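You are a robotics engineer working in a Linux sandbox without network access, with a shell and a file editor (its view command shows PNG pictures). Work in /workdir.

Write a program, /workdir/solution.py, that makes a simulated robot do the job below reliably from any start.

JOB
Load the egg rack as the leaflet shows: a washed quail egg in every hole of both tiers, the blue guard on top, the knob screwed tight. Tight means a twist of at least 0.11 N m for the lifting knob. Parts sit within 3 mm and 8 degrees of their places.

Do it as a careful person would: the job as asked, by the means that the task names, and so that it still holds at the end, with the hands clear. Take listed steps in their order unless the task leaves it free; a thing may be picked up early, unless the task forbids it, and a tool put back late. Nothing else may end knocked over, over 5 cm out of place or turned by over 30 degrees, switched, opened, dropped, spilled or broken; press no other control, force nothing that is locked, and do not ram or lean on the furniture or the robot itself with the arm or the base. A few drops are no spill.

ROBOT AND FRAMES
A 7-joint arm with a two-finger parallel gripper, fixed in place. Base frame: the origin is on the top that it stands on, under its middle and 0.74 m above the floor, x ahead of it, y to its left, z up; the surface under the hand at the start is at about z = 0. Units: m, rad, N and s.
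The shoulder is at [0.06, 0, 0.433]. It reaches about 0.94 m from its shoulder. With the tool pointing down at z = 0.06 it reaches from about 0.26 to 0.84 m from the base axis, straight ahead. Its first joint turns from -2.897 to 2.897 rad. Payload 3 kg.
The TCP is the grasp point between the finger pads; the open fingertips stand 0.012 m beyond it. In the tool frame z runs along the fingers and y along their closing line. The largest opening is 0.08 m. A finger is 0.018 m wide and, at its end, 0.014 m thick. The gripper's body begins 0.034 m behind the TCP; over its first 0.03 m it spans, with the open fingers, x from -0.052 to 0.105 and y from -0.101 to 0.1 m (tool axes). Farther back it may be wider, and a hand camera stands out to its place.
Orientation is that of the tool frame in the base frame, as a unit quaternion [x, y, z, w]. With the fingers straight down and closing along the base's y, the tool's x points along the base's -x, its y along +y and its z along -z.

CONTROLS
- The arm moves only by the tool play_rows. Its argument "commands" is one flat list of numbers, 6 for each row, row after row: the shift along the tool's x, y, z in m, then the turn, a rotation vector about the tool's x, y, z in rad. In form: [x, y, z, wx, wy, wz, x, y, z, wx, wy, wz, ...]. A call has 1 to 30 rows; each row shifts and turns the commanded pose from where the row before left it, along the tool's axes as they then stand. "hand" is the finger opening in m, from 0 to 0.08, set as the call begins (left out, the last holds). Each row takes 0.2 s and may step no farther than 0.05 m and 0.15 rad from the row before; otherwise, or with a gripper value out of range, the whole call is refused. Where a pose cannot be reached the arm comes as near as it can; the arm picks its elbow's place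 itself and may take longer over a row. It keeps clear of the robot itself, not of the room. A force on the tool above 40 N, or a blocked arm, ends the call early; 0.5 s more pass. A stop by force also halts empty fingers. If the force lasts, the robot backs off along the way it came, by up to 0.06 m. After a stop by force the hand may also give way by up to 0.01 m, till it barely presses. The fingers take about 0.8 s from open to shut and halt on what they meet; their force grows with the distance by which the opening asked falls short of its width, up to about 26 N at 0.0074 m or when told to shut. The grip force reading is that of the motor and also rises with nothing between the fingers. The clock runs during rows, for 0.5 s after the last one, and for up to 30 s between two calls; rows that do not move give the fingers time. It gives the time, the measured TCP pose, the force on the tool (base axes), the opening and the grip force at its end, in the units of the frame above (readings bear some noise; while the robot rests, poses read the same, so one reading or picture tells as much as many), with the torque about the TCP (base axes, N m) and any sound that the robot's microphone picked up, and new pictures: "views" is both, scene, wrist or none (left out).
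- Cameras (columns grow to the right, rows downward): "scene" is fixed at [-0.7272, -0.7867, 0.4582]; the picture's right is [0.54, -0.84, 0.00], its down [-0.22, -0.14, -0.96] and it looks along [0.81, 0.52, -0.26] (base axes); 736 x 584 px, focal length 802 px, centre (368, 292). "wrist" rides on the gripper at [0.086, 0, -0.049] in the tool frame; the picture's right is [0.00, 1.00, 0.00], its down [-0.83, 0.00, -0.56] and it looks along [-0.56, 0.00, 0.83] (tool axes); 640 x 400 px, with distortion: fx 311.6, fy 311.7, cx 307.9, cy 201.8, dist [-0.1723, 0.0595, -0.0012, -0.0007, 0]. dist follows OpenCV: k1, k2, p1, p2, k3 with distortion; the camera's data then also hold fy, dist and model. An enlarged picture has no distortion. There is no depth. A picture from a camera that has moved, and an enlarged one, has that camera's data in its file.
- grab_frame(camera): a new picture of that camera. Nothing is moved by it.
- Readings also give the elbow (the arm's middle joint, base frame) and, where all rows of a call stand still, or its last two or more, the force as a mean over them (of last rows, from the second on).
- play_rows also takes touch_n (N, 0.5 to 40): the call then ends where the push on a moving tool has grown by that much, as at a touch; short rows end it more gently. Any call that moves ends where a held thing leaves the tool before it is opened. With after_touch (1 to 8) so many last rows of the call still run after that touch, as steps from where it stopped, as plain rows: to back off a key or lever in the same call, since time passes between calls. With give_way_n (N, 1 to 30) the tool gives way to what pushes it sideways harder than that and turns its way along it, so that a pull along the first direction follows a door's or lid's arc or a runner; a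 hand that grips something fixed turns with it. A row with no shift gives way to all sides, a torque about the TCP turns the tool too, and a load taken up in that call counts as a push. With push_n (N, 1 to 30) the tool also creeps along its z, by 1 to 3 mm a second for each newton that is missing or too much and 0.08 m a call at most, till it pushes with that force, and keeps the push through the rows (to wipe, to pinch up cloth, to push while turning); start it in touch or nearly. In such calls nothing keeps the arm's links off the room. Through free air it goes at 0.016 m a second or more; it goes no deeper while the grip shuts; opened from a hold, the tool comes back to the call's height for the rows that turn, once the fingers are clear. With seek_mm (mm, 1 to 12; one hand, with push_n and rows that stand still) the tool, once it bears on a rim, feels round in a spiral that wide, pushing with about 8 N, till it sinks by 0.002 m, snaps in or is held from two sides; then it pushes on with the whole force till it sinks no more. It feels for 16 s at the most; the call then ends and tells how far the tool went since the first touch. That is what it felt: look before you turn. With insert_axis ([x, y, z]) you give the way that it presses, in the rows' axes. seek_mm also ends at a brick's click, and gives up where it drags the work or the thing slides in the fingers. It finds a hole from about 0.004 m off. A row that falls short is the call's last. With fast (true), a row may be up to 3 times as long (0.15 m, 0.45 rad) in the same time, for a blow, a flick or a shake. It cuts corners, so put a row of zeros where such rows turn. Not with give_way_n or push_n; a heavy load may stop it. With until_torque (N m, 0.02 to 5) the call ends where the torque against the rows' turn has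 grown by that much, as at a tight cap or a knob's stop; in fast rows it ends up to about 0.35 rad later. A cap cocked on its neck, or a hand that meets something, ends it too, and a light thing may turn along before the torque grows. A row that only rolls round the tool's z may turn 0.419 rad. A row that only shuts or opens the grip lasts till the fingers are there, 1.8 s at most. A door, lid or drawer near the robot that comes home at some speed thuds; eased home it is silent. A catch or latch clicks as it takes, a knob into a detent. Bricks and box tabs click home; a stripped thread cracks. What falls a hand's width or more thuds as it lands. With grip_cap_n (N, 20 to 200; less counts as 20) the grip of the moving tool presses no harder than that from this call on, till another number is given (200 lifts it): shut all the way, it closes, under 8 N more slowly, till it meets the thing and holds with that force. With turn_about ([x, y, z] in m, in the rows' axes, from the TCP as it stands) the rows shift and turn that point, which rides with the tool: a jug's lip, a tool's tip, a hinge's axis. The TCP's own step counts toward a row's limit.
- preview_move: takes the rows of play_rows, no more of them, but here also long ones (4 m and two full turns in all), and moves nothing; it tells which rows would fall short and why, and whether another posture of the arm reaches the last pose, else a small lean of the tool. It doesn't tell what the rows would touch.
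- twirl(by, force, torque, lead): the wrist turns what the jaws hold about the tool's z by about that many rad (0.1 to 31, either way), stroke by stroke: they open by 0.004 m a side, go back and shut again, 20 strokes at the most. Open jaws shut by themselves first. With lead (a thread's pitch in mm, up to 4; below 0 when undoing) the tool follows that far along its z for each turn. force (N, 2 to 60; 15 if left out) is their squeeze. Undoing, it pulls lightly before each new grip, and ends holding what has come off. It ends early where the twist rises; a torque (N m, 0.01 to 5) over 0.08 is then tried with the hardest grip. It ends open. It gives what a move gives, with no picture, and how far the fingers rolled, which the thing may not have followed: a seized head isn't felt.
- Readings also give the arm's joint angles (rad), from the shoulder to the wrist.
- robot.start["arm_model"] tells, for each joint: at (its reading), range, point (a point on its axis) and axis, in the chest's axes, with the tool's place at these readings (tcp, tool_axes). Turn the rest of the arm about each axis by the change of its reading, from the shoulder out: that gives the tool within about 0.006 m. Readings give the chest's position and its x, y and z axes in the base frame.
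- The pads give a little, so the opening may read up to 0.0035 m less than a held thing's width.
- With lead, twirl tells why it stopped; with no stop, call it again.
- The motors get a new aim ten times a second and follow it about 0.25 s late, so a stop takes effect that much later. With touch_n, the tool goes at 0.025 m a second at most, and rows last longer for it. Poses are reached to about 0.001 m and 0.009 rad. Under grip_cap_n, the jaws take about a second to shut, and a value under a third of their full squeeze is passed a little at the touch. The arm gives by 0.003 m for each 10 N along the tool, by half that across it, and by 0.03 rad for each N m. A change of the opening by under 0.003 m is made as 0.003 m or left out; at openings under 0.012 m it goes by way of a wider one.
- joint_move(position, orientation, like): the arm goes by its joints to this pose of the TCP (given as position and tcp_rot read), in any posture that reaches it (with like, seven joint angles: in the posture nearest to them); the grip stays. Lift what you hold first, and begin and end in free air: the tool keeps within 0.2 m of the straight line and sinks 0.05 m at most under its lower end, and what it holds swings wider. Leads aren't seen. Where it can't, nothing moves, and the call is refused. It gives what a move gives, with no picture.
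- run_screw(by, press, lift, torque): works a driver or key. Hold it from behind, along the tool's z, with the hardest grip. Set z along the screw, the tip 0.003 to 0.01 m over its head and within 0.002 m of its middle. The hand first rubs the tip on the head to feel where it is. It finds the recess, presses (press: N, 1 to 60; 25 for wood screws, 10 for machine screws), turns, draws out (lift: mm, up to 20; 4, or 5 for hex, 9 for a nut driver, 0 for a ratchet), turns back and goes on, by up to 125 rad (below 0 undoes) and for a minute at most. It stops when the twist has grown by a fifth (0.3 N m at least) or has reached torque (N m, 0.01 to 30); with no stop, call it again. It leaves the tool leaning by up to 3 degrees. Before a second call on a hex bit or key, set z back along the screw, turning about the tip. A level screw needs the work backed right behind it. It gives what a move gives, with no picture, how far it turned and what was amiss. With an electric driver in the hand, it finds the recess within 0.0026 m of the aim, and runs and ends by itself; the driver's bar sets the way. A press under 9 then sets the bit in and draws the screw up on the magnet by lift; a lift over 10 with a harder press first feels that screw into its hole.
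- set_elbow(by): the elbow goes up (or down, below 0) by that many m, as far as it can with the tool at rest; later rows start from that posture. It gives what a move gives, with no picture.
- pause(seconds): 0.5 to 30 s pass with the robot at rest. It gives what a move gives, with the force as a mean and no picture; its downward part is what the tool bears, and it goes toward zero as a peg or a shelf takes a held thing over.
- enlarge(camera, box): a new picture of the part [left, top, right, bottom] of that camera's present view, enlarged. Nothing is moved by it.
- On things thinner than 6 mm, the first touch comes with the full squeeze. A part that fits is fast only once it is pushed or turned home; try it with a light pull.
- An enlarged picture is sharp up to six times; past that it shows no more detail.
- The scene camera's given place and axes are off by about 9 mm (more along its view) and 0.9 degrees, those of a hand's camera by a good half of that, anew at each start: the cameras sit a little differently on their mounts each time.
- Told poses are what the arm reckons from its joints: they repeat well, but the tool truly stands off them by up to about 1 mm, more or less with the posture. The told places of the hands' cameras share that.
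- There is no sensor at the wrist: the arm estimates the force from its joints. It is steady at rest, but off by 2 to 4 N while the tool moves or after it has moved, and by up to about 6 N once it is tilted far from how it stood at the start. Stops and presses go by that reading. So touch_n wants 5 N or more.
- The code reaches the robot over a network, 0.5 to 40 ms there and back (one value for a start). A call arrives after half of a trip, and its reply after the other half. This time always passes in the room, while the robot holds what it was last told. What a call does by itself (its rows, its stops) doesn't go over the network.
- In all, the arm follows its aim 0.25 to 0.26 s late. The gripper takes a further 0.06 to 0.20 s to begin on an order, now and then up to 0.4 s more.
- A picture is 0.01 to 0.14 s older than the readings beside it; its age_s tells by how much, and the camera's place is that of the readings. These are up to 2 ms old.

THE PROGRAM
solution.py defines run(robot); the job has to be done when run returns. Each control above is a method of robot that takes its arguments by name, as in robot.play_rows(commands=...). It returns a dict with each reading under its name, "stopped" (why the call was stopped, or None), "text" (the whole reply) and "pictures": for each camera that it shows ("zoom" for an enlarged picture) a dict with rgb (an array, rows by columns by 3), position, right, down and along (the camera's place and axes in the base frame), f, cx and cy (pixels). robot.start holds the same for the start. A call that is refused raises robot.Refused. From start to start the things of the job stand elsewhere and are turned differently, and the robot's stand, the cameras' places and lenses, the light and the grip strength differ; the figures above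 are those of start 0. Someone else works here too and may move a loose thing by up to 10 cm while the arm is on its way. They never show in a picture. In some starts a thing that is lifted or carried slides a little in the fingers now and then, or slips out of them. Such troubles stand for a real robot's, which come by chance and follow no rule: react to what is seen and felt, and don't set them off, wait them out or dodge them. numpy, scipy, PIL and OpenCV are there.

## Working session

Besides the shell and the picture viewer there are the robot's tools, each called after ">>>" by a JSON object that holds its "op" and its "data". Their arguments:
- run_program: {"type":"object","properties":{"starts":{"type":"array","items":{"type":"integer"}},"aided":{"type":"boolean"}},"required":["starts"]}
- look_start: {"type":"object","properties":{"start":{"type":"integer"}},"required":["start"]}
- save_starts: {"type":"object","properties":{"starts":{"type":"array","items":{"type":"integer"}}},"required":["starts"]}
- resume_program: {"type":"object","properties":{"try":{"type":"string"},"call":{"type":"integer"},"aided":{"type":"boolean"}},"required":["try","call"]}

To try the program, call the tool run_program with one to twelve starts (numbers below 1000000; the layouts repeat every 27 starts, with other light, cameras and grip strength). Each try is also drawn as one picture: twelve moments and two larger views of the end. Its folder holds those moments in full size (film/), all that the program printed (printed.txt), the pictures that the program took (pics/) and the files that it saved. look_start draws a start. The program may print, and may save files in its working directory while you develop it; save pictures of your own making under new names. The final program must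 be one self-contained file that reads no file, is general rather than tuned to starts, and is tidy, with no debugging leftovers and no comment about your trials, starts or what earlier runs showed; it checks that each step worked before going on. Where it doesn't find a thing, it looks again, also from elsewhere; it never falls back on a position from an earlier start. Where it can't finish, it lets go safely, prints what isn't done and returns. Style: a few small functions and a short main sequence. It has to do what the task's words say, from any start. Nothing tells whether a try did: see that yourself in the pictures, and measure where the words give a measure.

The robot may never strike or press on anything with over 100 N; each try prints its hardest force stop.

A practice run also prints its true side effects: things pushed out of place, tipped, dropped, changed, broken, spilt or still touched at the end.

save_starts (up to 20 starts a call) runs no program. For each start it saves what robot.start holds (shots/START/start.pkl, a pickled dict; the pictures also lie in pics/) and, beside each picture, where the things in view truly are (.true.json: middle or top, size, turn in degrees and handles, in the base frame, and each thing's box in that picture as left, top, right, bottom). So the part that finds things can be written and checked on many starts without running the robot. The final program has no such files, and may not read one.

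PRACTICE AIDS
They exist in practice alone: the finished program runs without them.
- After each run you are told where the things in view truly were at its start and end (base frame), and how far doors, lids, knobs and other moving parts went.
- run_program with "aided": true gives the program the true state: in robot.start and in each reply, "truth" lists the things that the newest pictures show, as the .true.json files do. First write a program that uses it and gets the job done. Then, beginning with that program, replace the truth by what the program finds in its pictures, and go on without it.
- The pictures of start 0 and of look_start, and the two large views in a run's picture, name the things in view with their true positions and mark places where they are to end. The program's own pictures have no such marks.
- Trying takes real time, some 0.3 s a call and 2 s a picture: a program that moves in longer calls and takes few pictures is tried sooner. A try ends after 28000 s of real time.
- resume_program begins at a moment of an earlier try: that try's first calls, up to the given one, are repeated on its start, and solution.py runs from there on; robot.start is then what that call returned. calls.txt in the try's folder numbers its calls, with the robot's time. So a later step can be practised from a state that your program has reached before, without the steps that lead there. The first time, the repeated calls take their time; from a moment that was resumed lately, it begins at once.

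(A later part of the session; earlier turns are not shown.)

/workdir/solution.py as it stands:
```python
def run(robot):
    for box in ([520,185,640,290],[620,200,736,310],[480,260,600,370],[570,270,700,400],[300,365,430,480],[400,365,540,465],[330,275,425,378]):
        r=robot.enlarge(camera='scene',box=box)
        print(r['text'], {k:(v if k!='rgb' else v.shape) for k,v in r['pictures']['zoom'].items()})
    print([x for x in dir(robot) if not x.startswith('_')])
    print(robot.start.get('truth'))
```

View /workdir/v/a.png

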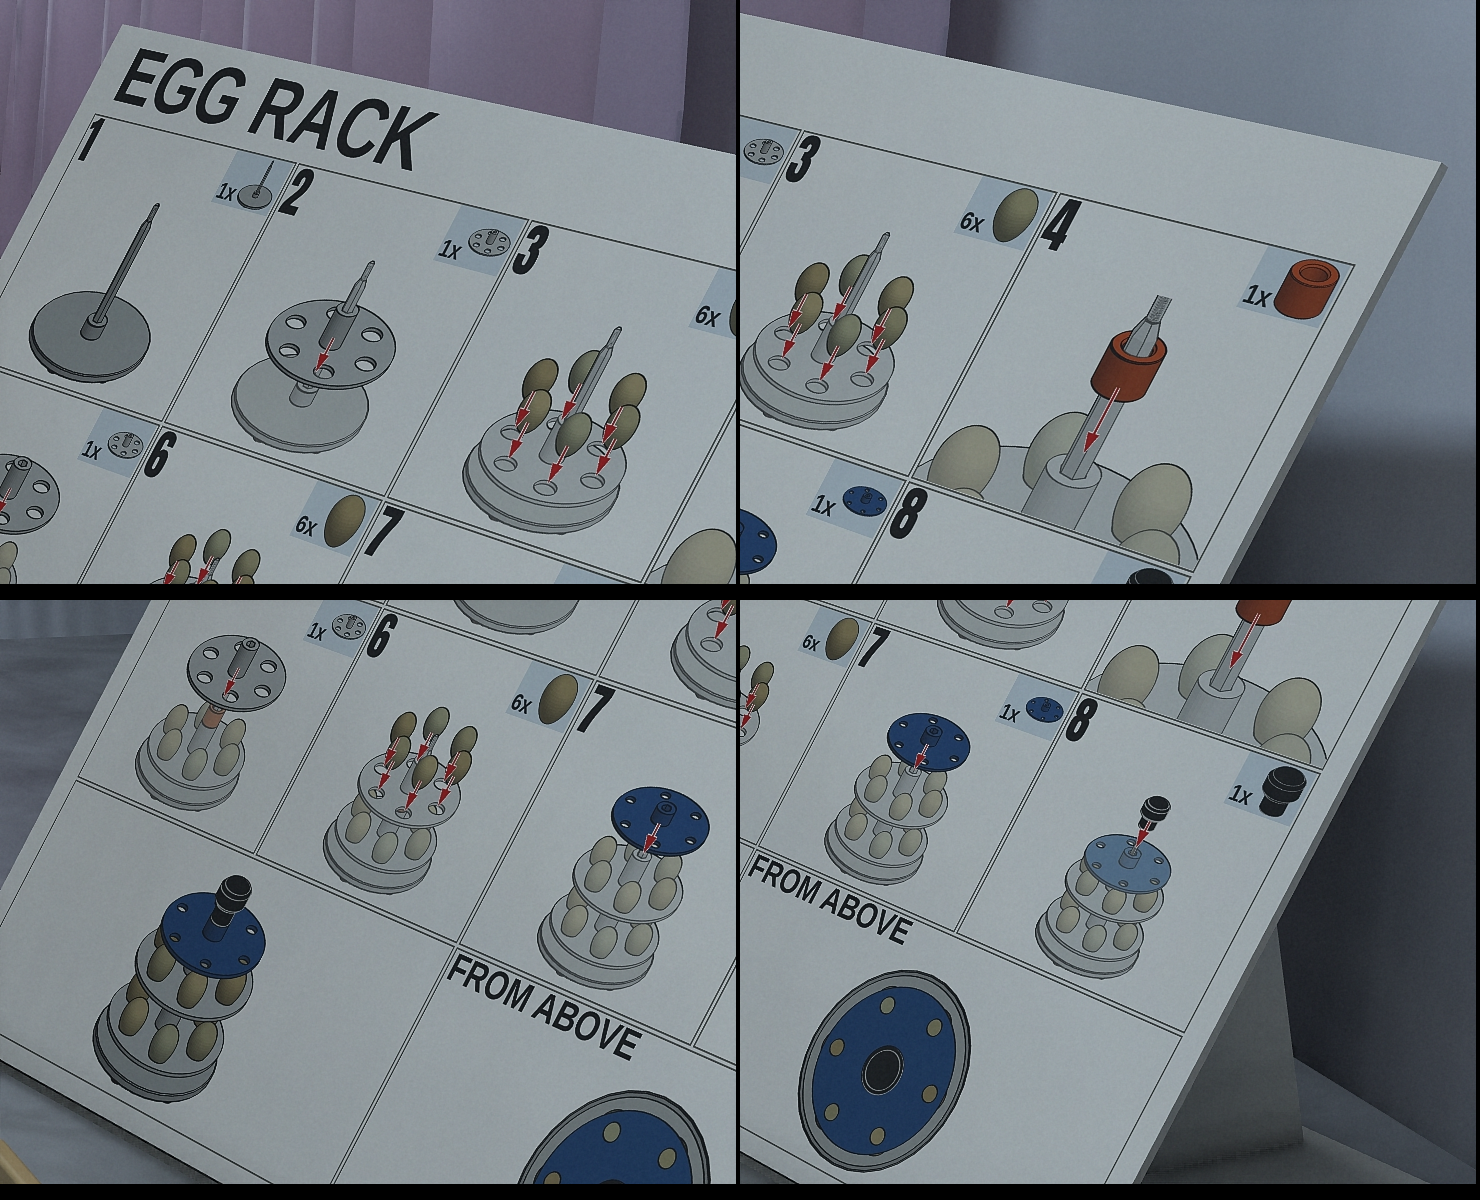

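View /workdir/v/b.png

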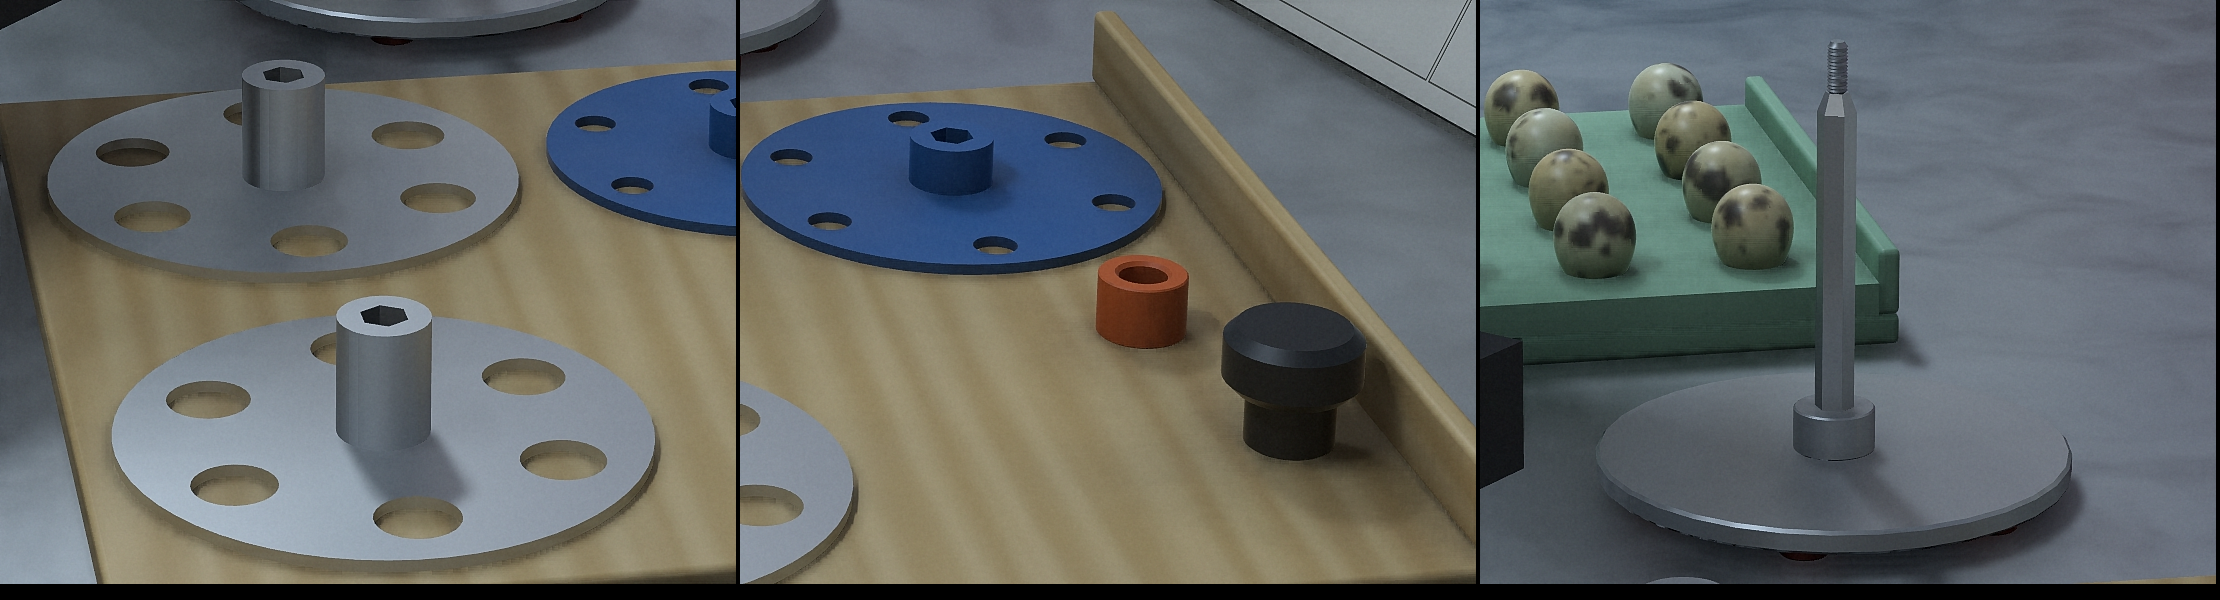

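```bash
cd /workdir; mkdir -p dev; cat > dev/lib0.py <<'E'
import numpy as np, cv2, pickle
from scipy.spatial.transform import Rotation as Rot
DOWN=np.diag([-1.,1,-1])
def rz(a): return Rot.from_rotvec([0,0,a]).as_matrix()
def ry(a): return Rot.from_rotvec([0,a,0]).as_matrix()
def rx(a): return Rot.from_rotvec([a,0,0]).as_matrix()
def att(yaw,lean=0):
    # yaw: direction from the camera toward the TCP; lean>0: the top of the hand leans along that direction (camera on top)
    return rz(yaw)@ry(lean)@DOWN
class Arm:
    def __init__(s,robot):
        s.r=robot; s.last=robot.start; s.sync()
    def sync(s):
        s.p=np.array(s.last['position'],float); s.R=Rot.from_quat(s.last['tcp_rot']).as_matrix()
    def rows(s,p,R,step=0.04,turn=0.14,p0=None,R0=None):
        p0=s.p if p0 is None else p0; R0=s.R if R0 is None else R0
        w=Rot.from_matrix(R0.T@R).as_rotvec(); d=np.array(p)-p0
        n=max(1,int(np.ceil(max(np.linalg.norm(d)/step,np.linalg.norm(w)/turn))))
        return [list((R0@Rot.from_rotvec(w*i/n).as_matrix()).T@d/n)+list(w/n) for i in range(n)]
    def go(s,p,R=None,step=0.04,turn=0.14,**k):
        R=s.R if R is None else R
        rows=s.rows(p,R,step,turn)
        for i in range(0,len(rows),30):
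            s.last=s.r.play_rows(commands=[float(x) for r in rows[i:i+30] for x in r],**k)
            if s.last['stopped']: break
        s.p=np.array(p,float); s.R=R
        if s.last['stopped']: print('STOP',s.last['stopped']); s.sync()
        return s.last
def project(c,P):
    d=np.asarray(P)-c['position']; z=d@c['along']; x=d@c['right']/z; y=d@c['down']/z
    if c.get('dist') is not None:
        k1,k2,p1,p2,k3=c['dist']; r=x*x+y*y; g=1+k1*r+k2*r*r+k3*r**3
        x,y=x*g+2*p1*x*y+p2*(r+2*x*x), y*g+p1*(r+2*y*y)+2*p2*x*y
    return np.stack([c['cx']+c['f']*x,c['cy']+c.get('fy',c['f'])*y],-1)
E
cat > dev/e1.py <<'E'
def run(robot):
    a=Arm(robot); sc=robot.start['pictures']['scene']
    P=np.array([0.33,0.33,0.33])
    d=P-sc['position']; az=np.arctan2(d[1],d[0]); el=np.arcsin(-d[2]/np.linalg.norm(d))
    print(az,el)
    def shot(name,half=0.13):
        c=a.p-a.R[:,2]*0.06; u=project(sc,c); h=half*sc['f']/np.linalg.norm(c-sc['position'])
        r=robot.enlarge(camera='scene',box=[int(max(0,u[0]-h)),int(max(0,u[1]-h*.8)),int(u[0]+h),int(u[1]+h*.8)])
        pickle.dump((r['pictures']['zoom'],a.last['position'],a.last['tcp_rot'],a.last['grip_width']),open(name+'.pkl','wb'))
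        print(a.last['text'])
    tilt=Rot.from_rotvec(np.array([-np.sin(az),np.cos(az),0])*el).as_matrix()
    P=np.array([0.42,0.38,0.14])
    d=P+[0,0,.06]-sc['position']; az=np.arctan2(d[1],d[0]); el=np.arcsin(-d[2]/np.linalg.norm(d))
    tilt=Rot.from_rotvec(np.array([-np.sin(az),np.cos(az),0])*el).as_matrix()
    P=np.array([0.33,0.45,0.2])
    d=P+[0,0,.06]-sc['position']; az=np.arctan2(d[1],d[0]); el=np.arcsin(-d[2]/np.linalg.norm(d))
    tilt=Rot.from_rotvec(np.array([-np.sin(az),np.cos(az),0])*el).as_matrix()
    a.go([0.33,0.45,0.3]); 
    a.go(P,tilt@att(az+np.pi/2),hand=0.03); shot('side')
    a.go(P,tilt@att(az+np.pi)); shot('back')
    a.go(P,tilt@att(az+np.pi/2)); a.go(P,tilt@att(az)); shot('front')
    print(robot.preview_move(commands=[0,0,0.01,0,0,0]))
E
cat dev/lib0.py dev/e1.py > solution.py; python3 -c "
import pickle
for i in (13,14,19): 
    s=pickle.load(open(f'shots/{i}/start.pkl','rb'))['pictures']['scene'];print(i,s['position'],s['along'],s['f'])"
```

```text
13 [0.5996 1.1177 0.8204] [-0.1624 -0.8036 -0.5726] 802.3
14 [-0.04    1.0837  0.7621] [ 0.238  -0.8068 -0.5407] 802.3
19 [-0.0827  0.9452  0.6513] [ 0.3935 -0.6843 -0.614 ] 696.2
```

>>> {"op": "run_program", "data": {"starts": [14]}}

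```text
start 14: the program ran to its end; ended at 13 s after 9 calls; force stops 0; side effects: none; picture: runs/004_start14/film.png
truly, at the start (base frame, m): egg rack foot middle [0.37, 0.111, 0.067], turned -7.0 degrees; egg tier middle [0.225, -0.078, 0.027], turned -92.0 degrees; washed quail egg middle [0.214, 0.428, 0.03], turned -90.0 degrees; washed quail egg middle [0.214, 0.376, 0.03], turned 0.0 degrees; washed quail egg middle [0.214, 0.324, 0.03], turned 90.0 degrees; washed quail egg middle [0.214, 0.272, 0.03], turned 180.0 degrees; washed quail egg middle [0.266, 0.428, 0.03], turned -90.0 degrees; washed quail egg middle [0.266, 0.376, 0.03], turned 0.0 degrees; egg tier middle [0.221, -0.238, 0.027], turned -92.0 degrees; washed quail egg middle [0.266, 0.324, 0.03], turned 90.0 degrees; washed quail egg middle [0.266, 0.272, 0.03], turned 180.0 degrees; washed quail egg middle [0.318, 0.428, 0.03], turned -90.0 degrees; washed quail egg middle [0.318, 0.376, 0.03], turned 0.0 degrees; washed quail egg middle [0.318, 0.324, 0.03], turned 90.0 degrees; washed quail egg middle [0.318, 0.272, 0.03], turned 180.0 degrees; orange spacer middle [0.336, -0.192, 0.018], turned -43.0 degrees
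truly, at the end (base frame, m): egg rack foot middle [0.37, 0.111, 0.067], turned -7.0 degrees; egg tier middle [0.225, -0.078, 0.027], turned -92.0 degrees; washed quail egg middle [0.214, 0.428, 0.03], turned -90.0 degrees; washed quail egg middle [0.214, 0.376, 0.03], turned 0.0 degrees; washed quail egg middle [0.214, 0.324, 0.03], turned 90.0 degrees; washed quail egg middle [0.214, 0.272, 0.03], turned 180.0 degrees; washed quail egg middle [0.266, 0.428, 0.03], turned -90.0 degrees; washed quail egg middle [0.266, 0.376, 0.03], turned 0.0 degrees; egg tier middle [0.221, -0.238, 0.027], turned -92.0 degrees; washed quail egg middle [0.266, 0.324, 0.03], turned 90.0 degrees; washed quail egg middle [0.266, 0.272, 0.03], turned 180.0 degrees; washed quail egg middle [0.318, 0.428, 0.03], turned -90.0 degrees; washed quail egg middle [0.318, 0.376, 0.03], turned 0.0 degrees; washed quail egg middle [0.318, 0.324, 0.03], turned 90.0 degrees; washed quail egg middle [0.318, 0.272, 0.03], turned 180.0 degrees; orange spacer middle [0.336, -0.192, 0.018], turned -43.0 degrees
-1.1144459143576084 0.4752884172948653
time: 3.9
position: [0.3302, 0.4501, 0.2002]
tcp_rot: [-0.252, 0.921, 0.286, -0.077]
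wrist_force: [-0.2, -1.1, -0.4]
ft_torque: [0.12, -0.19, 0.01]
grip_width: 0.0298
gripper_force: 0.1
joint angles: [0.229, 0.435, 0.738, 2.37, 0.916, 0.346, -0.504]
elbow: [0.2311, 0.0971, 0.694]
joints allow a turn about the tool's z of: [2.618, -4.538]
chest position: [0.0001, 0.0001, 0.4328]
chest axes: [[1.0, 0.0, 0.0], [0.0, 1.0, 0.0], [0.0, 0.0, 1.0]]
time: 6.9
position: [0.3301, 0.4501, 0.2]
tcp_rot: [0.828, -0.476, -0.256, -0.147]
wrist_force: [0.1, -1.9, 0.3]
ft_torque: [0.15, -0.14, -0.17]
grip_width: 0.0298
gripper_force: 0.1
joint angles: [-0.026, 0.56, 0.962, 2.416, 0.548, 0.232, -1.81]
elbow: [0.2701, 0.0621, 0.6762]
joints allow a turn about the tool's z of: [4.189, -2.967]
chest position: [0.0001, 0.0001, 0.4328]
chest axes: [[1.0, 0.0, 0.0], [0.0, 1.0, 0.0], [0.0, 0.0, 1.0]]
time: 12.8
position: [0.3303, 0.4499, 0.1998]
tcp_rot: [0.477, 0.828, 0.146, -0.255]
wrist_force: [-0.5, -0.1, 1.1]
ft_torque: [-0.19, -0.17, -0.11]
grip_width: 0.0298
gripper_force: 0.0
joint angles: [0.466, 0.374, 0.504, 2.351, 1.065, 0.428, 0.986]
elbow: [0.2051, 0.118, 0.7009]
joints allow a turn about the tool's z of: [1.047, -6.109]
chest position: [0.0001, 0.0001, 0.4328]
chest axes: [[1.0, 0.0, 0.0], [0.0, 1.0, 0.0], [0.0, 0.0, 1.0]]
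{'stopped': None, 'text': 'every row is in reach', 'every row is in reach': '', 'pictures': {}}
```

```bash
cd /workdir; ls runs/004_start14; cat > /tmp/a.py <<'E'
import sys; sys.path.insert(0,'dev')
from lib0 import *
out=[]
for n,(ax) in (('side',0),('back',1),('front',1)):
    c,p,q,w=pickle.load(open(f'runs/004_start14/{n}.pkl','rb'))
    R=Rot.from_quat(q).as_matrix(); im=c['rgb'][:,:,::-1].copy()
    for u in np.arange(-0.12,0.121,0.02):
        A=project(c,p+R[:,ax]*u+R[:,2]*0.02).astype(int);B=project(c,p+R[:,ax]*u-R[:,2]*0.16).astype(int)
        cv2.line(im,tuple(A),tuple(B),(0,255,255) if abs(u)<1e-6 else (0,160,0),1); cv2.putText(im,f'{u*1000:.0f}',tuple(A),0,0.4,(0,255,255))
    for z in np.arange(-0.16,0.021,0.02):
        A=project(c,p+R[:,ax]*.12+R[:,2]*z).astype(int);B=project(c,p-R[:,ax]*.12+R[:,2]*z).astype(int)
        cv2.line(im,tuple(A),tuple(B),(0,255,255) if abs(z)<1e-6 else (0,160,0),1); cv2.putText(im,f'{z*1000:.0f}',tuple(A),0,0.4,(0,255,255))
    out.append(im)
cv2.imwrite('v/a.png',np.hstack(out))
E
python3 /tmp/a.py
```

```text
back.pkl
calls.txt
film
film.png
front.pkl
pics
printed.txt
side.pkl
solution.py
```

View /workdir/v/a.png

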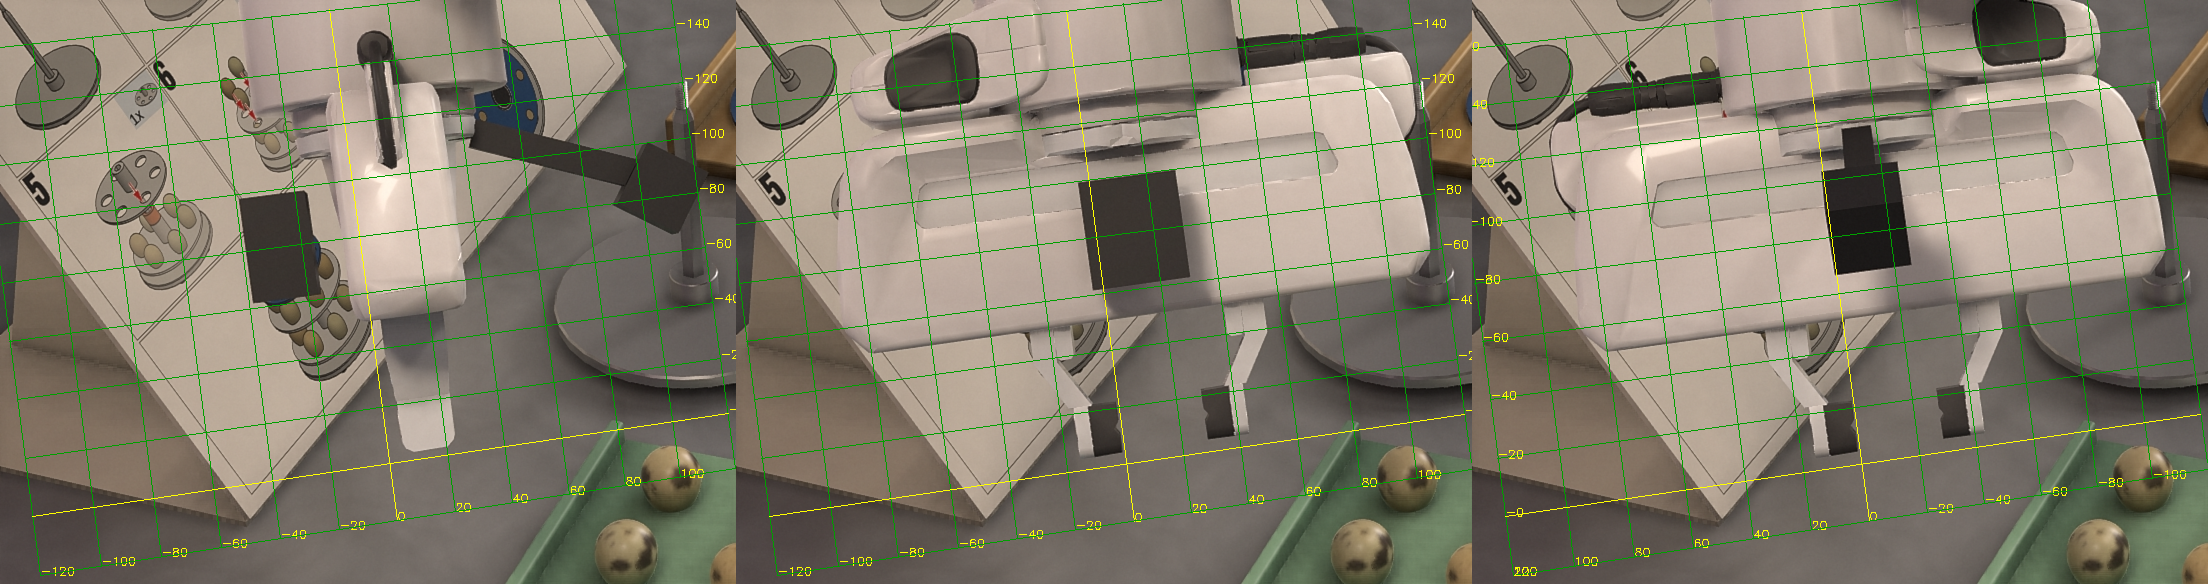

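```bash
cd /workdir; cat >> dev/lib0.py <<'E'
def rays(c,uv):
    uv=np.asarray(uv,float).reshape(-1,2)
    K=np.array([[c['f'],0,c['cx']],[0,c.get('fy',c['f']),c['cy']],[0,0,1]])
    n=cv2.undistortPointsIter(uv[:,None],K,np.array(c.get('dist',np.zeros(5)),float),None,None,(3,30,1e-9))[:,0]
    return n[:,:1]*c['right']+n[:,1:]*c['down']+c['along']
def onplane(c,uv,z):
    d=rays(c,uv); return c['position']+d*((z-c['position'][2])/d[:,2:])
E
cat > /tmp/a.py <<'E'
import sys,json; sys.path.insert(0,'dev')
from lib0 import *
np.set_printoptions(precision=3,suppress=True)
def S(i): return pickle.load(open(f'shots/{i}/start.pkl','rb'))['pictures']['scene']
def tile(i,off,pts): return (np.array(pts,float)-off)/0.85
# plate corners at z=.1
for i,off,pts in ((20,(1252,0),[(1508,182),(1511,313),(1265,330),(1305,187)]),(14,(1252,496),[(1616,779),(1838,815)]),(1,(626,0),[(991,301),(1017,177),(1212,195)]),(9,(0,0),[(299,336)]),(13,(626,496),[(1020,670),(1080,755),(1165,656)]),(4,(626,496),[(917,790),(778,972)])):
    print(i,'plate',onplane(S(i),tile(i,off,pts),0.1)[:,:2].tolist().__repr__()[:0],onplane(S(i),tile(i,off,pts),0.1)[:,:2].ravel())
# leaflet
for i,off,b,t in ((0,(0,0),[(389,293),(532,368)],[(455,162),(618,195)]),(13,(626,496),[(751,778),(864,686)],[(663,634),(804,568)]),(7,(626,992),[(770,1320),(894,1204)],[(647,1163),(828,1057)]),(3,(0,496),[(334,640),(471,748)],[(390,516),(566,622)]),(24,(0,992),[(171,1310),(277,1183)],[(57,1168),(206,1064)]),(16,(626,992),[(976,1175),(1094,1271)],[(1040,1039),(1191,1127)]),(21,(0,496),[(171,770),(314,641)],[(67,626)]),(26,(1252,992),[(1378,1305),(1533,1159)],[(1255,1143)]),(9,(0,0),[(308,120),(414,238)],[(365,6),(503,120)])):
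    c=S(i); B=onplane(c,tile(i,off,b),0); u=B[1]-B[0]; W=np.linalg.norm(u); u/=W; v=np.cross([0,0,1],u)
    T=[]
    for k,d in enumerate(rays(c,tile(i,off,t))):
        s=((B[k]-c['position'])@u)/(d@u); p=c['position']+s*d; T.append([(p-B[k])@v,p[2]])
    th=json.load(open(f'shots/{i}/pics/000_scene.true.json'))['things']
    E=np.mean([x['centre'] for x in th if 'quail' in x['name']],0); F=np.array(th[0]['centre']); M=B.mean(0)
    print(i,'W',round(W,3),'dir',np.degrees(np.arctan2(u[1],u[0])).round(1),'top',np.array(T).ravel(),'mid rel foot',np.array([(M-F)@u,(M-F)@v]),'rel eggs',np.array([(M-E)@u,(M-E)@v]))
E
python3 /tmp/a.py
```

```text
20 plate  [ 0.142  0.242  0.143 -0.11  -0.206 -0.11  -0.253  0.261]
14 plate  [ 0.139  0.174 -0.211  0.17 ]
1 plate  [ 0.16   0.234  0.153 -0.105 -0.193 -0.112]
9 plate  [ 0.132 -0.124]
13 plate  [ 0.165 -0.136  0.152  0.19  -0.176 -0.134]
4 plate  [ 0.15  -0.127 -0.182 -0.138]
0 W 0.401 dir -120.0 top [0.153 0.26  0.149 0.26 ] mid rel foot [0.216 0.167] rel eggs [0.451 0.15 ]
13 W 0.406 dir -129.2 top [0.149 0.276 0.14  0.267] mid rel foot [0.115 0.229] rel eggs [0.343 0.247]
7 W 0.371 dir -93.0 top [0.182 0.262 0.13  0.299] mid rel foot [-0.034  0.147] rel eggs [0.192 0.24 ]
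3 W 0.425 dir 7.5 top [0.151 0.266 0.157 0.26 ] mid rel foot [0.043 0.236] rel eggs [0.263 0.218]
24 W 0.399 dir -86.3 top [0.146 0.269 0.149 0.255] mid rel foot [0.039 0.171] rel eggs [0.272 0.192]
16 W 0.365 dir -121.5 top [0.146 0.279 0.157 0.252] mid rel foot [0.015 0.217] rel eggs [0.267 0.198]
21 W 0.412 dir -87.1 top [0.151 0.255] mid rel foot [0.062 0.171] rel eggs [0.297 0.221]
26 W 0.426 dir -83.5 top [0.143 0.27 ] mid rel foot [-0.034  0.157] rel eggs [0.201 0.255]
9 W 0.422 dir -131.7 top [0.149 0.254 0.143 0.264] mid rel foot [-0.094  0.203] rel eggs [0.141 0.235]
```

```bash
cd /workdir; cat > dev/e2.py <<'E'
CAM=np.array([0.086,0,-0.049]); ALONG=np.array([-0.5612,0,0.8277])
def run(robot):
    a=Arm(robot); T=robot.start['truth']; log=[]
    F=np.array([t['centre'] for t in T if 'foot' in t['name']][0]); tiers=[np.array(t['centre']) for t in T if 'tier' in t['name']]
    E=np.mean([t['centre'] for t in T if 'quail' in t['name']],0)
    u=tiers[1]-tiers[0]; u/=np.linalg.norm(u); v=np.cross([0,0,1],u); yv=np.arctan2(v[1],v[0])
    def pv(p,R):
        rows=a.rows(p,R,9,9)
        return robot.preview_move(commands=[float(x) for r in rows for x in r])['text']
    a.go([0.35,0.0,0.33],att(0))
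    for yaw in (0,90,180,-90):
        for x in (0.22,0.24,0.26,0.28,0.30):
            print(yaw,x,pv([x,0,0.035],att(np.radians(yaw))))
    for lean in (15,30,45):
        for x in (0.2,0.22,0.24):
            print('lean',lean,x,pv([x,0,0.035],att(0,np.radians(lean))))
    def look(name,P,yaw,lean,dist,zoom=()):
        R=att(yaw,np.radians(lean)); p=np.array(P)-R@(ALONG*dist+CAM)
        t=pv(p,R)
        if 'every' not in t: print(name,t); return
        if np.linalg.norm(p-a.p)>0.15: a.go([a.p[0],a.p[1],max(a.p[2],0.25)]); a.go([p[0],p[1],max(p[2],0.25)],R)
        r=a.go(p,R,views='wrist'); c=r['pictures']['wrist']; print(name,r['position'],r['joint angles'])
        log.append((name,c,r['position'],r['tcp_rot'],r['joint angles']))
        for Q,h in zoom:
            uv=project(c,Q); h=h*c['f']/np.linalg.norm(Q-c['position'])
            z=robot.enlarge(camera='wrist',box=[int(max(0,uv[0]-1.6*h)),int(max(0,uv[1]-h)),int(min(640,uv[0]+1.6*h)),int(min(400,uv[1]+h))])
            log.append((name+'_z',z['pictures']['zoom'],r['position'],r['tcp_rot'],r['joint angles']))
    M=(tiers[0]+tiers[1])/2+v*0.06
    look('tray',M,yv,34,0.38)
    look('tier',tiers[1],yv,45,0.22,[(tiers[1],0.07),(tiers[1]+[0,0,.016],0.02)])
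    look('tier',tiers[1],yv-1.4,10,0.25,[(tiers[1],0.07)])
    look('tier',tiers[1],yv+0.9,20,0.25,[(tiers[1],0.07)])
    G=tiers[0]+v*0.135
    look('guard',G,yv,10,0.22,[(G,0.07)])
    look('guard',G,yv+1.2,20,0.24,[(G,0.07)])
    G=tiers[1]+v*0.135-u*0.01
    look('knob',G,yv,0,0.2,[(G,0.07)])
    look('knob',G,yv-1.2,0,0.2,[(G,0.07)])
    top=F+[0,0,0.05]
    look('foot',F,yv,15,0.3,[(F,0.09)])
    look('post',top,yv,-10,0.19,[(top,0.025),(F,0.07)])
    look('post',top,yv+1.5,0,0.19,[(top,0.025),(F,0.07)])
    look('eggs',E,yv,20,0.28,[(E,0.09)])
    e=np.array([t['centre'] for t in T if 'quail' in t['name']][5])
    look('egg',e,yv,-10,0.16,[(e,0.03),(a.p,0.03)][:1])
    r=robot.play_rows(commands=[0]*6*5,hand=0.027)
    z=robot.enlarge(camera='wrist',box=[220,280,400,400]); log.append(('pads',z['pictures']['zoom'],r['position'],r['tcp_rot'],r['joint angles']))
    pickle.dump(log,open('log.pkl','wb'))
E
cat dev/lib0.py dev/e2.py > solution.py
```

```text
(no output)
```

>>> {"op": "run_program", "data": {"starts": [14], "aided": true}}

```text
start 14: the program ran to its end; ended at 48 s after 85 calls; force stops 0; side effects: none; picture: runs/005_start14/film.png
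truly, at the start (base frame, m): egg rack foot middle [0.37, 0.111, 0.067], turned -7.0 degrees; egg tier middle [0.225, -0.078, 0.027], turned -92.0 degrees; washed quail egg middle [0.214, 0.428, 0.03], turned -90.0 degrees; washed quail egg middle [0.214, 0.376, 0.03], turned 0.0 degrees; washed quail egg middle [0.214, 0.324, 0.03], turned 90.0 degrees; washed quail egg middle [0.214, 0.272, 0.03], turned 180.0 degrees; washed quail egg middle [0.266, 0.428, 0.03], turned -90.0 degrees; washed quail egg middle [0.266, 0.376, 0.03], turned 0.0 degrees; egg tier middle [0.221, -0.238, 0.027], turned -92.0 degrees; washed quail egg middle [0.266, 0.324, 0.03], turned 90.0 degrees; washed quail egg middle [0.266, 0.272, 0.03], turned 180.0 degrees; washed quail egg middle [0.318, 0.428, 0.03], turned -90.0 degrees; washed quail egg middle [0.318, 0.376, 0.03], turned 0.0 degrees; washed quail egg middle [0.318, 0.324, 0.03], turned 90.0 degrees; washed quail egg middle [0.318, 0.272, 0.03], turned 180.0 degrees; orange spacer middle [0.336, -0.192, 0.018], turned -43.0 degrees
truly, at the end (base frame, m): egg rack foot middle [0.37, 0.111, 0.067], turned -7.0 degrees; egg tier middle [0.225, -0.078, 0.027], turned -92.0 degrees; washed quail egg middle [0.214, 0.428, 0.03], turned -90.0 degrees; washed quail egg middle [0.214, 0.376, 0.03], turned 0.0 degrees; washed quail egg middle [0.214, 0.324, 0.03], turned 90.0 degrees; washed quail egg middle [0.214, 0.272, 0.03], turned 180.0 degrees; washed quail egg middle [0.266, 0.428, 0.03], turned -90.0 degrees; washed quail egg middle [0.266, 0.376, 0.03], turned 0.0 degrees; washed quail egg middle [0.266, 0.324, 0.03], turned 90.0 degrees; washed quail egg middle [0.266, 0.272, 0.03], turned 180.0 degrees; washed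 quail egg middle [0.318, 0.428, 0.03], turned -90.0 degrees; washed quail egg middle [0.318, 0.376, 0.03], turned 0.0 degrees; washed quail egg middle [0.318, 0.324, 0.03], turned 90.0 degrees; washed quail egg middle [0.318, 0.272, 0.03], turned 180.0 degrees; lifting knob middle [0.36, -0.272, 0.025], turned -92.0 degrees; green egg board middle [0.27, 0.35, 0.016], turned -90.0 degrees
y [0.0, 0.262, 0.0] rad about the base axes)
-90 0.26 would fall short: row 1 (row 1: joint 4 at its end (1 is at the shoulder); short by 0.197 m and 0.995 rad; another posture of the arm reaches the last pose)
-90 0.28 every row is in reach
-90 0.3 every row is in reach
lean 15 0.2 would fall short: row 1 (row 1: joint 2, 4 at its end (1 is at the shoulder); short by 0.219 m and 0.175 rad; no clear posture reaches the last pose from here; it does with the tool turned by [0.0, 0.524, 0.0] rad about the base axes)
lean 15 0.22 would fall short: row 1 (row 1: joint 4 at its end (1 is at the shoulder); short by 0.173 m and 0.122 rad; no clear posture reaches the last pose from here; it does with the tool turned by [0.0, 0.262, 0.0] rad about the base axes)
lean 15 0.24 would fall short: row 1 (row 1: the arm would meet the robot's body; short by 0.031 m and 0.017 rad; no clear posture reaches the last pose from here; it does with the tool turned by [-0.175, 0.192, 0.052] rad about the base axes)
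lean 30 0.2 would fall short: row 1 (row 1: the arm would meet the robot's body; short by 0.065 m and 0.105 rad; no clear posture reaches the last pose from here; it does with the tool turned by [-0.157, 0.192, 0.087] rad about the base axes)
lean 30 0.22 every row is in reach
lean 30 0.24 every row is in reach
lean 45 0.2 every row is in reach
lean 45 0.22 every row is in reach
lean 45 0.24 every row is in reach
tray [0.3266, -0.1606, 0.3184] [-0.005, -0.216, -0.408, 2.58, -0.291, 1.346, -0.206]
tier [0.2888, -0.2402, 0.1476] [-0.099, 0.426, -0.48, 2.475, -0.258, 0.983, -0.363]
tier [0.2175, -0.2121, 0.1926] [-0.173, -0.255, -0.953, 3.032, -0.356, 0.452, 0.674]
tier [0.2228, -0.2342, 0.1945] [-0.082, -0.206, -0.929, 2.976, -1.213, 0.539, -0.614]
guard [0.3655, -0.0966, 0.166] [0.328, 0.087, -0.593, 2.857, 0.063, 0.374, -0.178]
guard [0.3811, -0.0942, 0.1863] [0.37, 0.03, -0.6, 2.815, -0.716, 0.497, -0.616]
knob [0.3304, -0.2432, 0.1451] [0.024, 0.293, -0.559, 2.745, 0.869, 0.206, -1.223]
knob [0.3511, -0.2217, 0.1459] [0.342, 0.363, -0.759, 2.717, 1.045, 0.279, -0.052]
foot [0.3834, 0.0959, 0.2807] [2.264, 0.578, -1.957, 2.698, 0.696, 1.086, -0.131]
post [0.3733, 0.0968, 0.2203] [2.389, 0.468, -1.705, 2.941, 1.178, 0.347, -0.283]
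post [0.4072, 0.0706, 0.2264] [2.29, 0.267, -1.946, 2.848, 0.576, 0.45, -1.543]
eggs [0.3352, 0.3415, 0.2237] [2.135, 0.637, -1.321, 2.388, 1.016, 1.138, 0.239]
egg [0.3267, 0.3689, 0.1092] [2.225, 0.976, -0.976, 2.389, 1.435, 0.572, 0.264]
```

```bash
cd /workdir; cut -c1-330 runs/005_start14/printed.txt
```

```text
0 0.22 would fall short: row 1 (row 1: joint 2, 4 at its end (1 is at the shoulder); short by 0.237 m and 0.0 rad; no clear posture reaches the last pose from here; it does with the tool turned by [0.0, 0.524, 0.0] rad about the base axes)
0 0.24 would fall short: row 1 (row 1: joint 2, 4 at its end (1 is at the shoulder); short by 0.22 m and 0.0 rad; no clear posture reaches the last pose from here; it does with the tool turned by [-0.367, 0.367, 0.0] rad about the base axes)
0 0.26 would fall short: row 1 (row 1: joint 4 at its end (1 is at the shoulder); short by 0.197 m and 0.0 rad; another posture of the arm reaches the last pose)
0 0.28 every row is in reach
0 0.3 every row is in reach
90 0.22 would fall short: row 1 (row 1: joint 2, 4 at its end (1 is at the shoulder); short by 0.235 m and 1.134 rad; no clear posture reaches the last pose from here; it does with the tool turned by [0.0, 0.524, 0.0] rad about the base axes)
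90 0.24 would fall short: row 1 (row 1: joint 2, 4 at its end (1 is at the shoulder); short by 0.22 m and 1.082 rad; no clear posture reaches the last pose from here; it does with the tool turned by [0.0, 0.262, 0.0] rad about the base axes)
90 0.26 would fall short: row 1 (row 1: joint 4 at its end (1 is at the shoulder); short by 0.197 m and 0.995 rad; no clear posture reaches the last pose from here; it does with the tool turned by [-0.262, 0.0, 0.0] rad about the base axes)
90 0.28 every row is in reach
90 0.3 every row is in reach
180 0.22 would fall short: row 1 (row 1: joint 2, 4 at its end (1 is at the shoulder); short by 0.236 m and 2.304 rad; another posture of the arm reaches the last pose)
180 0.24 would fall short: row 1 (row 1: joint 2, 4 at its end (1 is at the shoulder); short by 0.22 m and 2.182 rad; another posture of the arm reaches the last pose)
180 0.26 would fall short: row 1 (row 1: joint 4 at its end (1 is at the shoulder); short by 0.196 m and 1.99 rad; another posture of the arm reaches the last pose)
180 0.28 would fall short: row 1 (row 1: joint 2, 7 at its end (1 is at the shoulder); short by 0.013 m and 0.14 rad; another posture of the arm reaches the last pose)
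180 0.3 would fall short: row 1 (row 1: joint 2, 7 at its end (1 is at the shoulder); short by 0.021 m and 0.227 rad; another posture of the arm reaches the last pose)
-90 0.22 would fall short: row 1 (row 1: joint 2, 4 at its end (1 is at the shoulder); short by 0.235 m and 1.134 rad; no clear posture reaches the last pose from here; it does with the tool turned by [0.0, 0.524, 0.0] rad about the base axes)
-90 0.24 would fall short: row 1 (row 1: joint 2, 4 at its end (1 is at the shoulder); short by 0.22 m and 1.082 rad; no clear posture reaches the last pose from here; it does with the tool turned by [0.0, 0.262, 0.0] rad about the base axes)
-90 0.26 would fall short: row 1 (row 1: joint 4 at its end (1 is at the shoulder); short by 0.197 m and 0.995 rad; another posture of the arm reaches the last pose)
-90 0.28 every row is in reach
-90 0.3 every row is in reach
lean 15 0.2 would fall short: row 1 (row 1: joint 2, 4 at its end (1 is at the shoulder); short by 0.219 m and 0.175 rad; no clear posture reaches the last pose from here; it does with the tool turned by [0.0, 0.524, 0.0] rad about the base axes)
lean 15 0.22 would fall short: row 1 (row 1: joint 4 at its end (1 is at the shoulder); short by 0.173 m and 0.122 rad; no clear posture reaches the last pose from here; it does with the tool turned by [0.0, 0.262, 0.0] rad about the base axes)
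lean 15 0.24 would fall short: row 1 (row 1: the arm would meet the robot's body; short by 0.031 m and 0.017 rad; no clear posture reaches the last pose from here; it does with the tool turned by [-0.175, 0.192, 0.052] rad about the base axes)
lean 30 0.2 would fall short: row 1 (row 1: the arm would meet the robot's body; short by 0.065 m and 0.105 rad; no clear posture reaches the last pose from here; it does with the tool turned by [-0.157, 0.192, 0.087] rad about the base axes)
lean 30 0.22 every row is in reach
lean 30 0.24 every row is in reach
lean 45 0.2 every row is in reach
lean 45 0.22 every row is in reach
lean 45 0.24 every row is in reach
tray [0.3266, -0.1606, 0.3184] [-0.005, -0.216, -0.408, 2.58, -0.291, 1.346, -0.206]
tier [0.2888, -0.2402, 0.1476] [-0.099, 0.426, -0.48, 2.475, -0.258, 0.983, -0.363]
tier [0.2175, -0.2121, 0.1926] [-0.173, -0.255, -0.953, 3.032, -0.356, 0.452, 0.674]
tier [0.2228, -0.2342, 0.1945] [-0.082, -0.206, -0.929, 2.976, -1.213, 0.539, -0.614]
guard [0.3655, -0.0966, 0.166] [0.328, 0.087, -0.593, 2.857, 0.063, 0.374, -0.178]
guard [0.3811, -0.0942, 0.1863] [0.37, 0.03, -0.6, 2.815, -0.716, 0.497, -0.616]
knob [0.3304, -0.2432, 0.1451] [0.024, 0.293, -0.559, 2.745, 0.869, 0.206, -1.223]
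knob [0.3511, -0.2217, 0.1459] [0.342, 0.363, -0.759, 2.717, 1.045, 0.279, -0.052]
foot [0.3834, 0.0959, 0.2807] [2.264, 0.578, -1.957, 2.698, 0.696, 1.086, -0.131]
post [0.3733, 0.0968, 0.2203] [2.389, 0.468, -1.705, 2.941, 1.178, 0.347, -0.283]
post [0.4072, 0.0706, 0.2264] [2.29, 0.267, -1.946, 2.848, 0.576, 0.45, -1.543]
eggs [0.3352, 0.3415, 0.2237] [2.135, 0.637, -1.321, 2.388, 1.016, 1.138, 0.239]
egg [0.3267, 0.3689, 0.1092] [2.225, 0.976, -0.976, 2.389, 1.435, 0.572, 0.264]
```

```bash
cd /workdir; cat > dev/sheet.py <<'E'
import numpy as np, cv2
def sheet(name,ims,cols=3,s=1.0,labels=None,rgb=True):
    out=[]
    H=max(i.shape[0] for i in ims); W=max(i.shape[1] for i in ims)
    for k,im in enumerate(ims):
        if im.ndim==2: im=np.dstack([im]*3)
        o=np.zeros((H,W,3),np.uint8); o[:im.shape[0],:im.shape[1]]=im[:,:,::-1] if rgb else im
        o=cv2.resize(o,None,fx=s,fy=s,interpolation=cv2.INTER_AREA)
        cv2.putText(o,str(labels[k] if labels else k),(4,16),0,0.55,(0,255,255),1,cv2.LINE_AA); out.append(o)
    while len(out)%cols: out.append(out[0]*0)
    cv2.imwrite(name,np.vstack([np.hstack(out[r:r+cols]) for r in range(0,len(out),cols)]))
E
python3 - <<'E'
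import sys,pickle; sys.path.insert(0,'dev')
from sheet import *
L=pickle.load(open('runs/005_start14/log.pkl','rb'))
print([(i,l[0],l[1]['f']) for i,l in enumerate(L)])
idx=[0,2,3,9,13,17,19,20,22,25,27,28]
idx=[i for i in idx if i<len(L)]
sheet('v/a.png',[L[i][1]['rgb'] for i in idx],3,1,[f'{i} {L[i][0]}' for i in idx])
E
```

```text
[(0, 'tray', 311.6), (1, 'tier', 311.6), (2, 'tier_z', 583.0), (3, 'tier_z', 2012.7), (4, 'tier', 311.6), (5, 'tier_z', 672.3), (6, 'tier', 311.6), (7, 'tier_z', 676.9), (8, 'guard', 311.6), (9, 'guard_z', 554.9), (10, 'guard', 311.6), (11, 'guard_z', 648.0), (12, 'knob', 311.6), (13, 'knob_z', 518.3), (14, 'knob', 311.6), (15, 'knob_z', 502.2), (16, 'foot', 311.6), (17, 'foot_z', 586.4), (18, 'post', 311.6), (19, 'post_z', 1231.0), (20, 'post_z', 527.8), (21, 'post', 311.6), (22, 'post_z', 1548.8), (23, 'post_z', 632.7), (24, 'eggs', 311.6), (25, 'eggs_z', 532.9), (26, 'egg', 311.6), (27, 'egg_z', 702.8), (28, 'pads', 901.6)]
```

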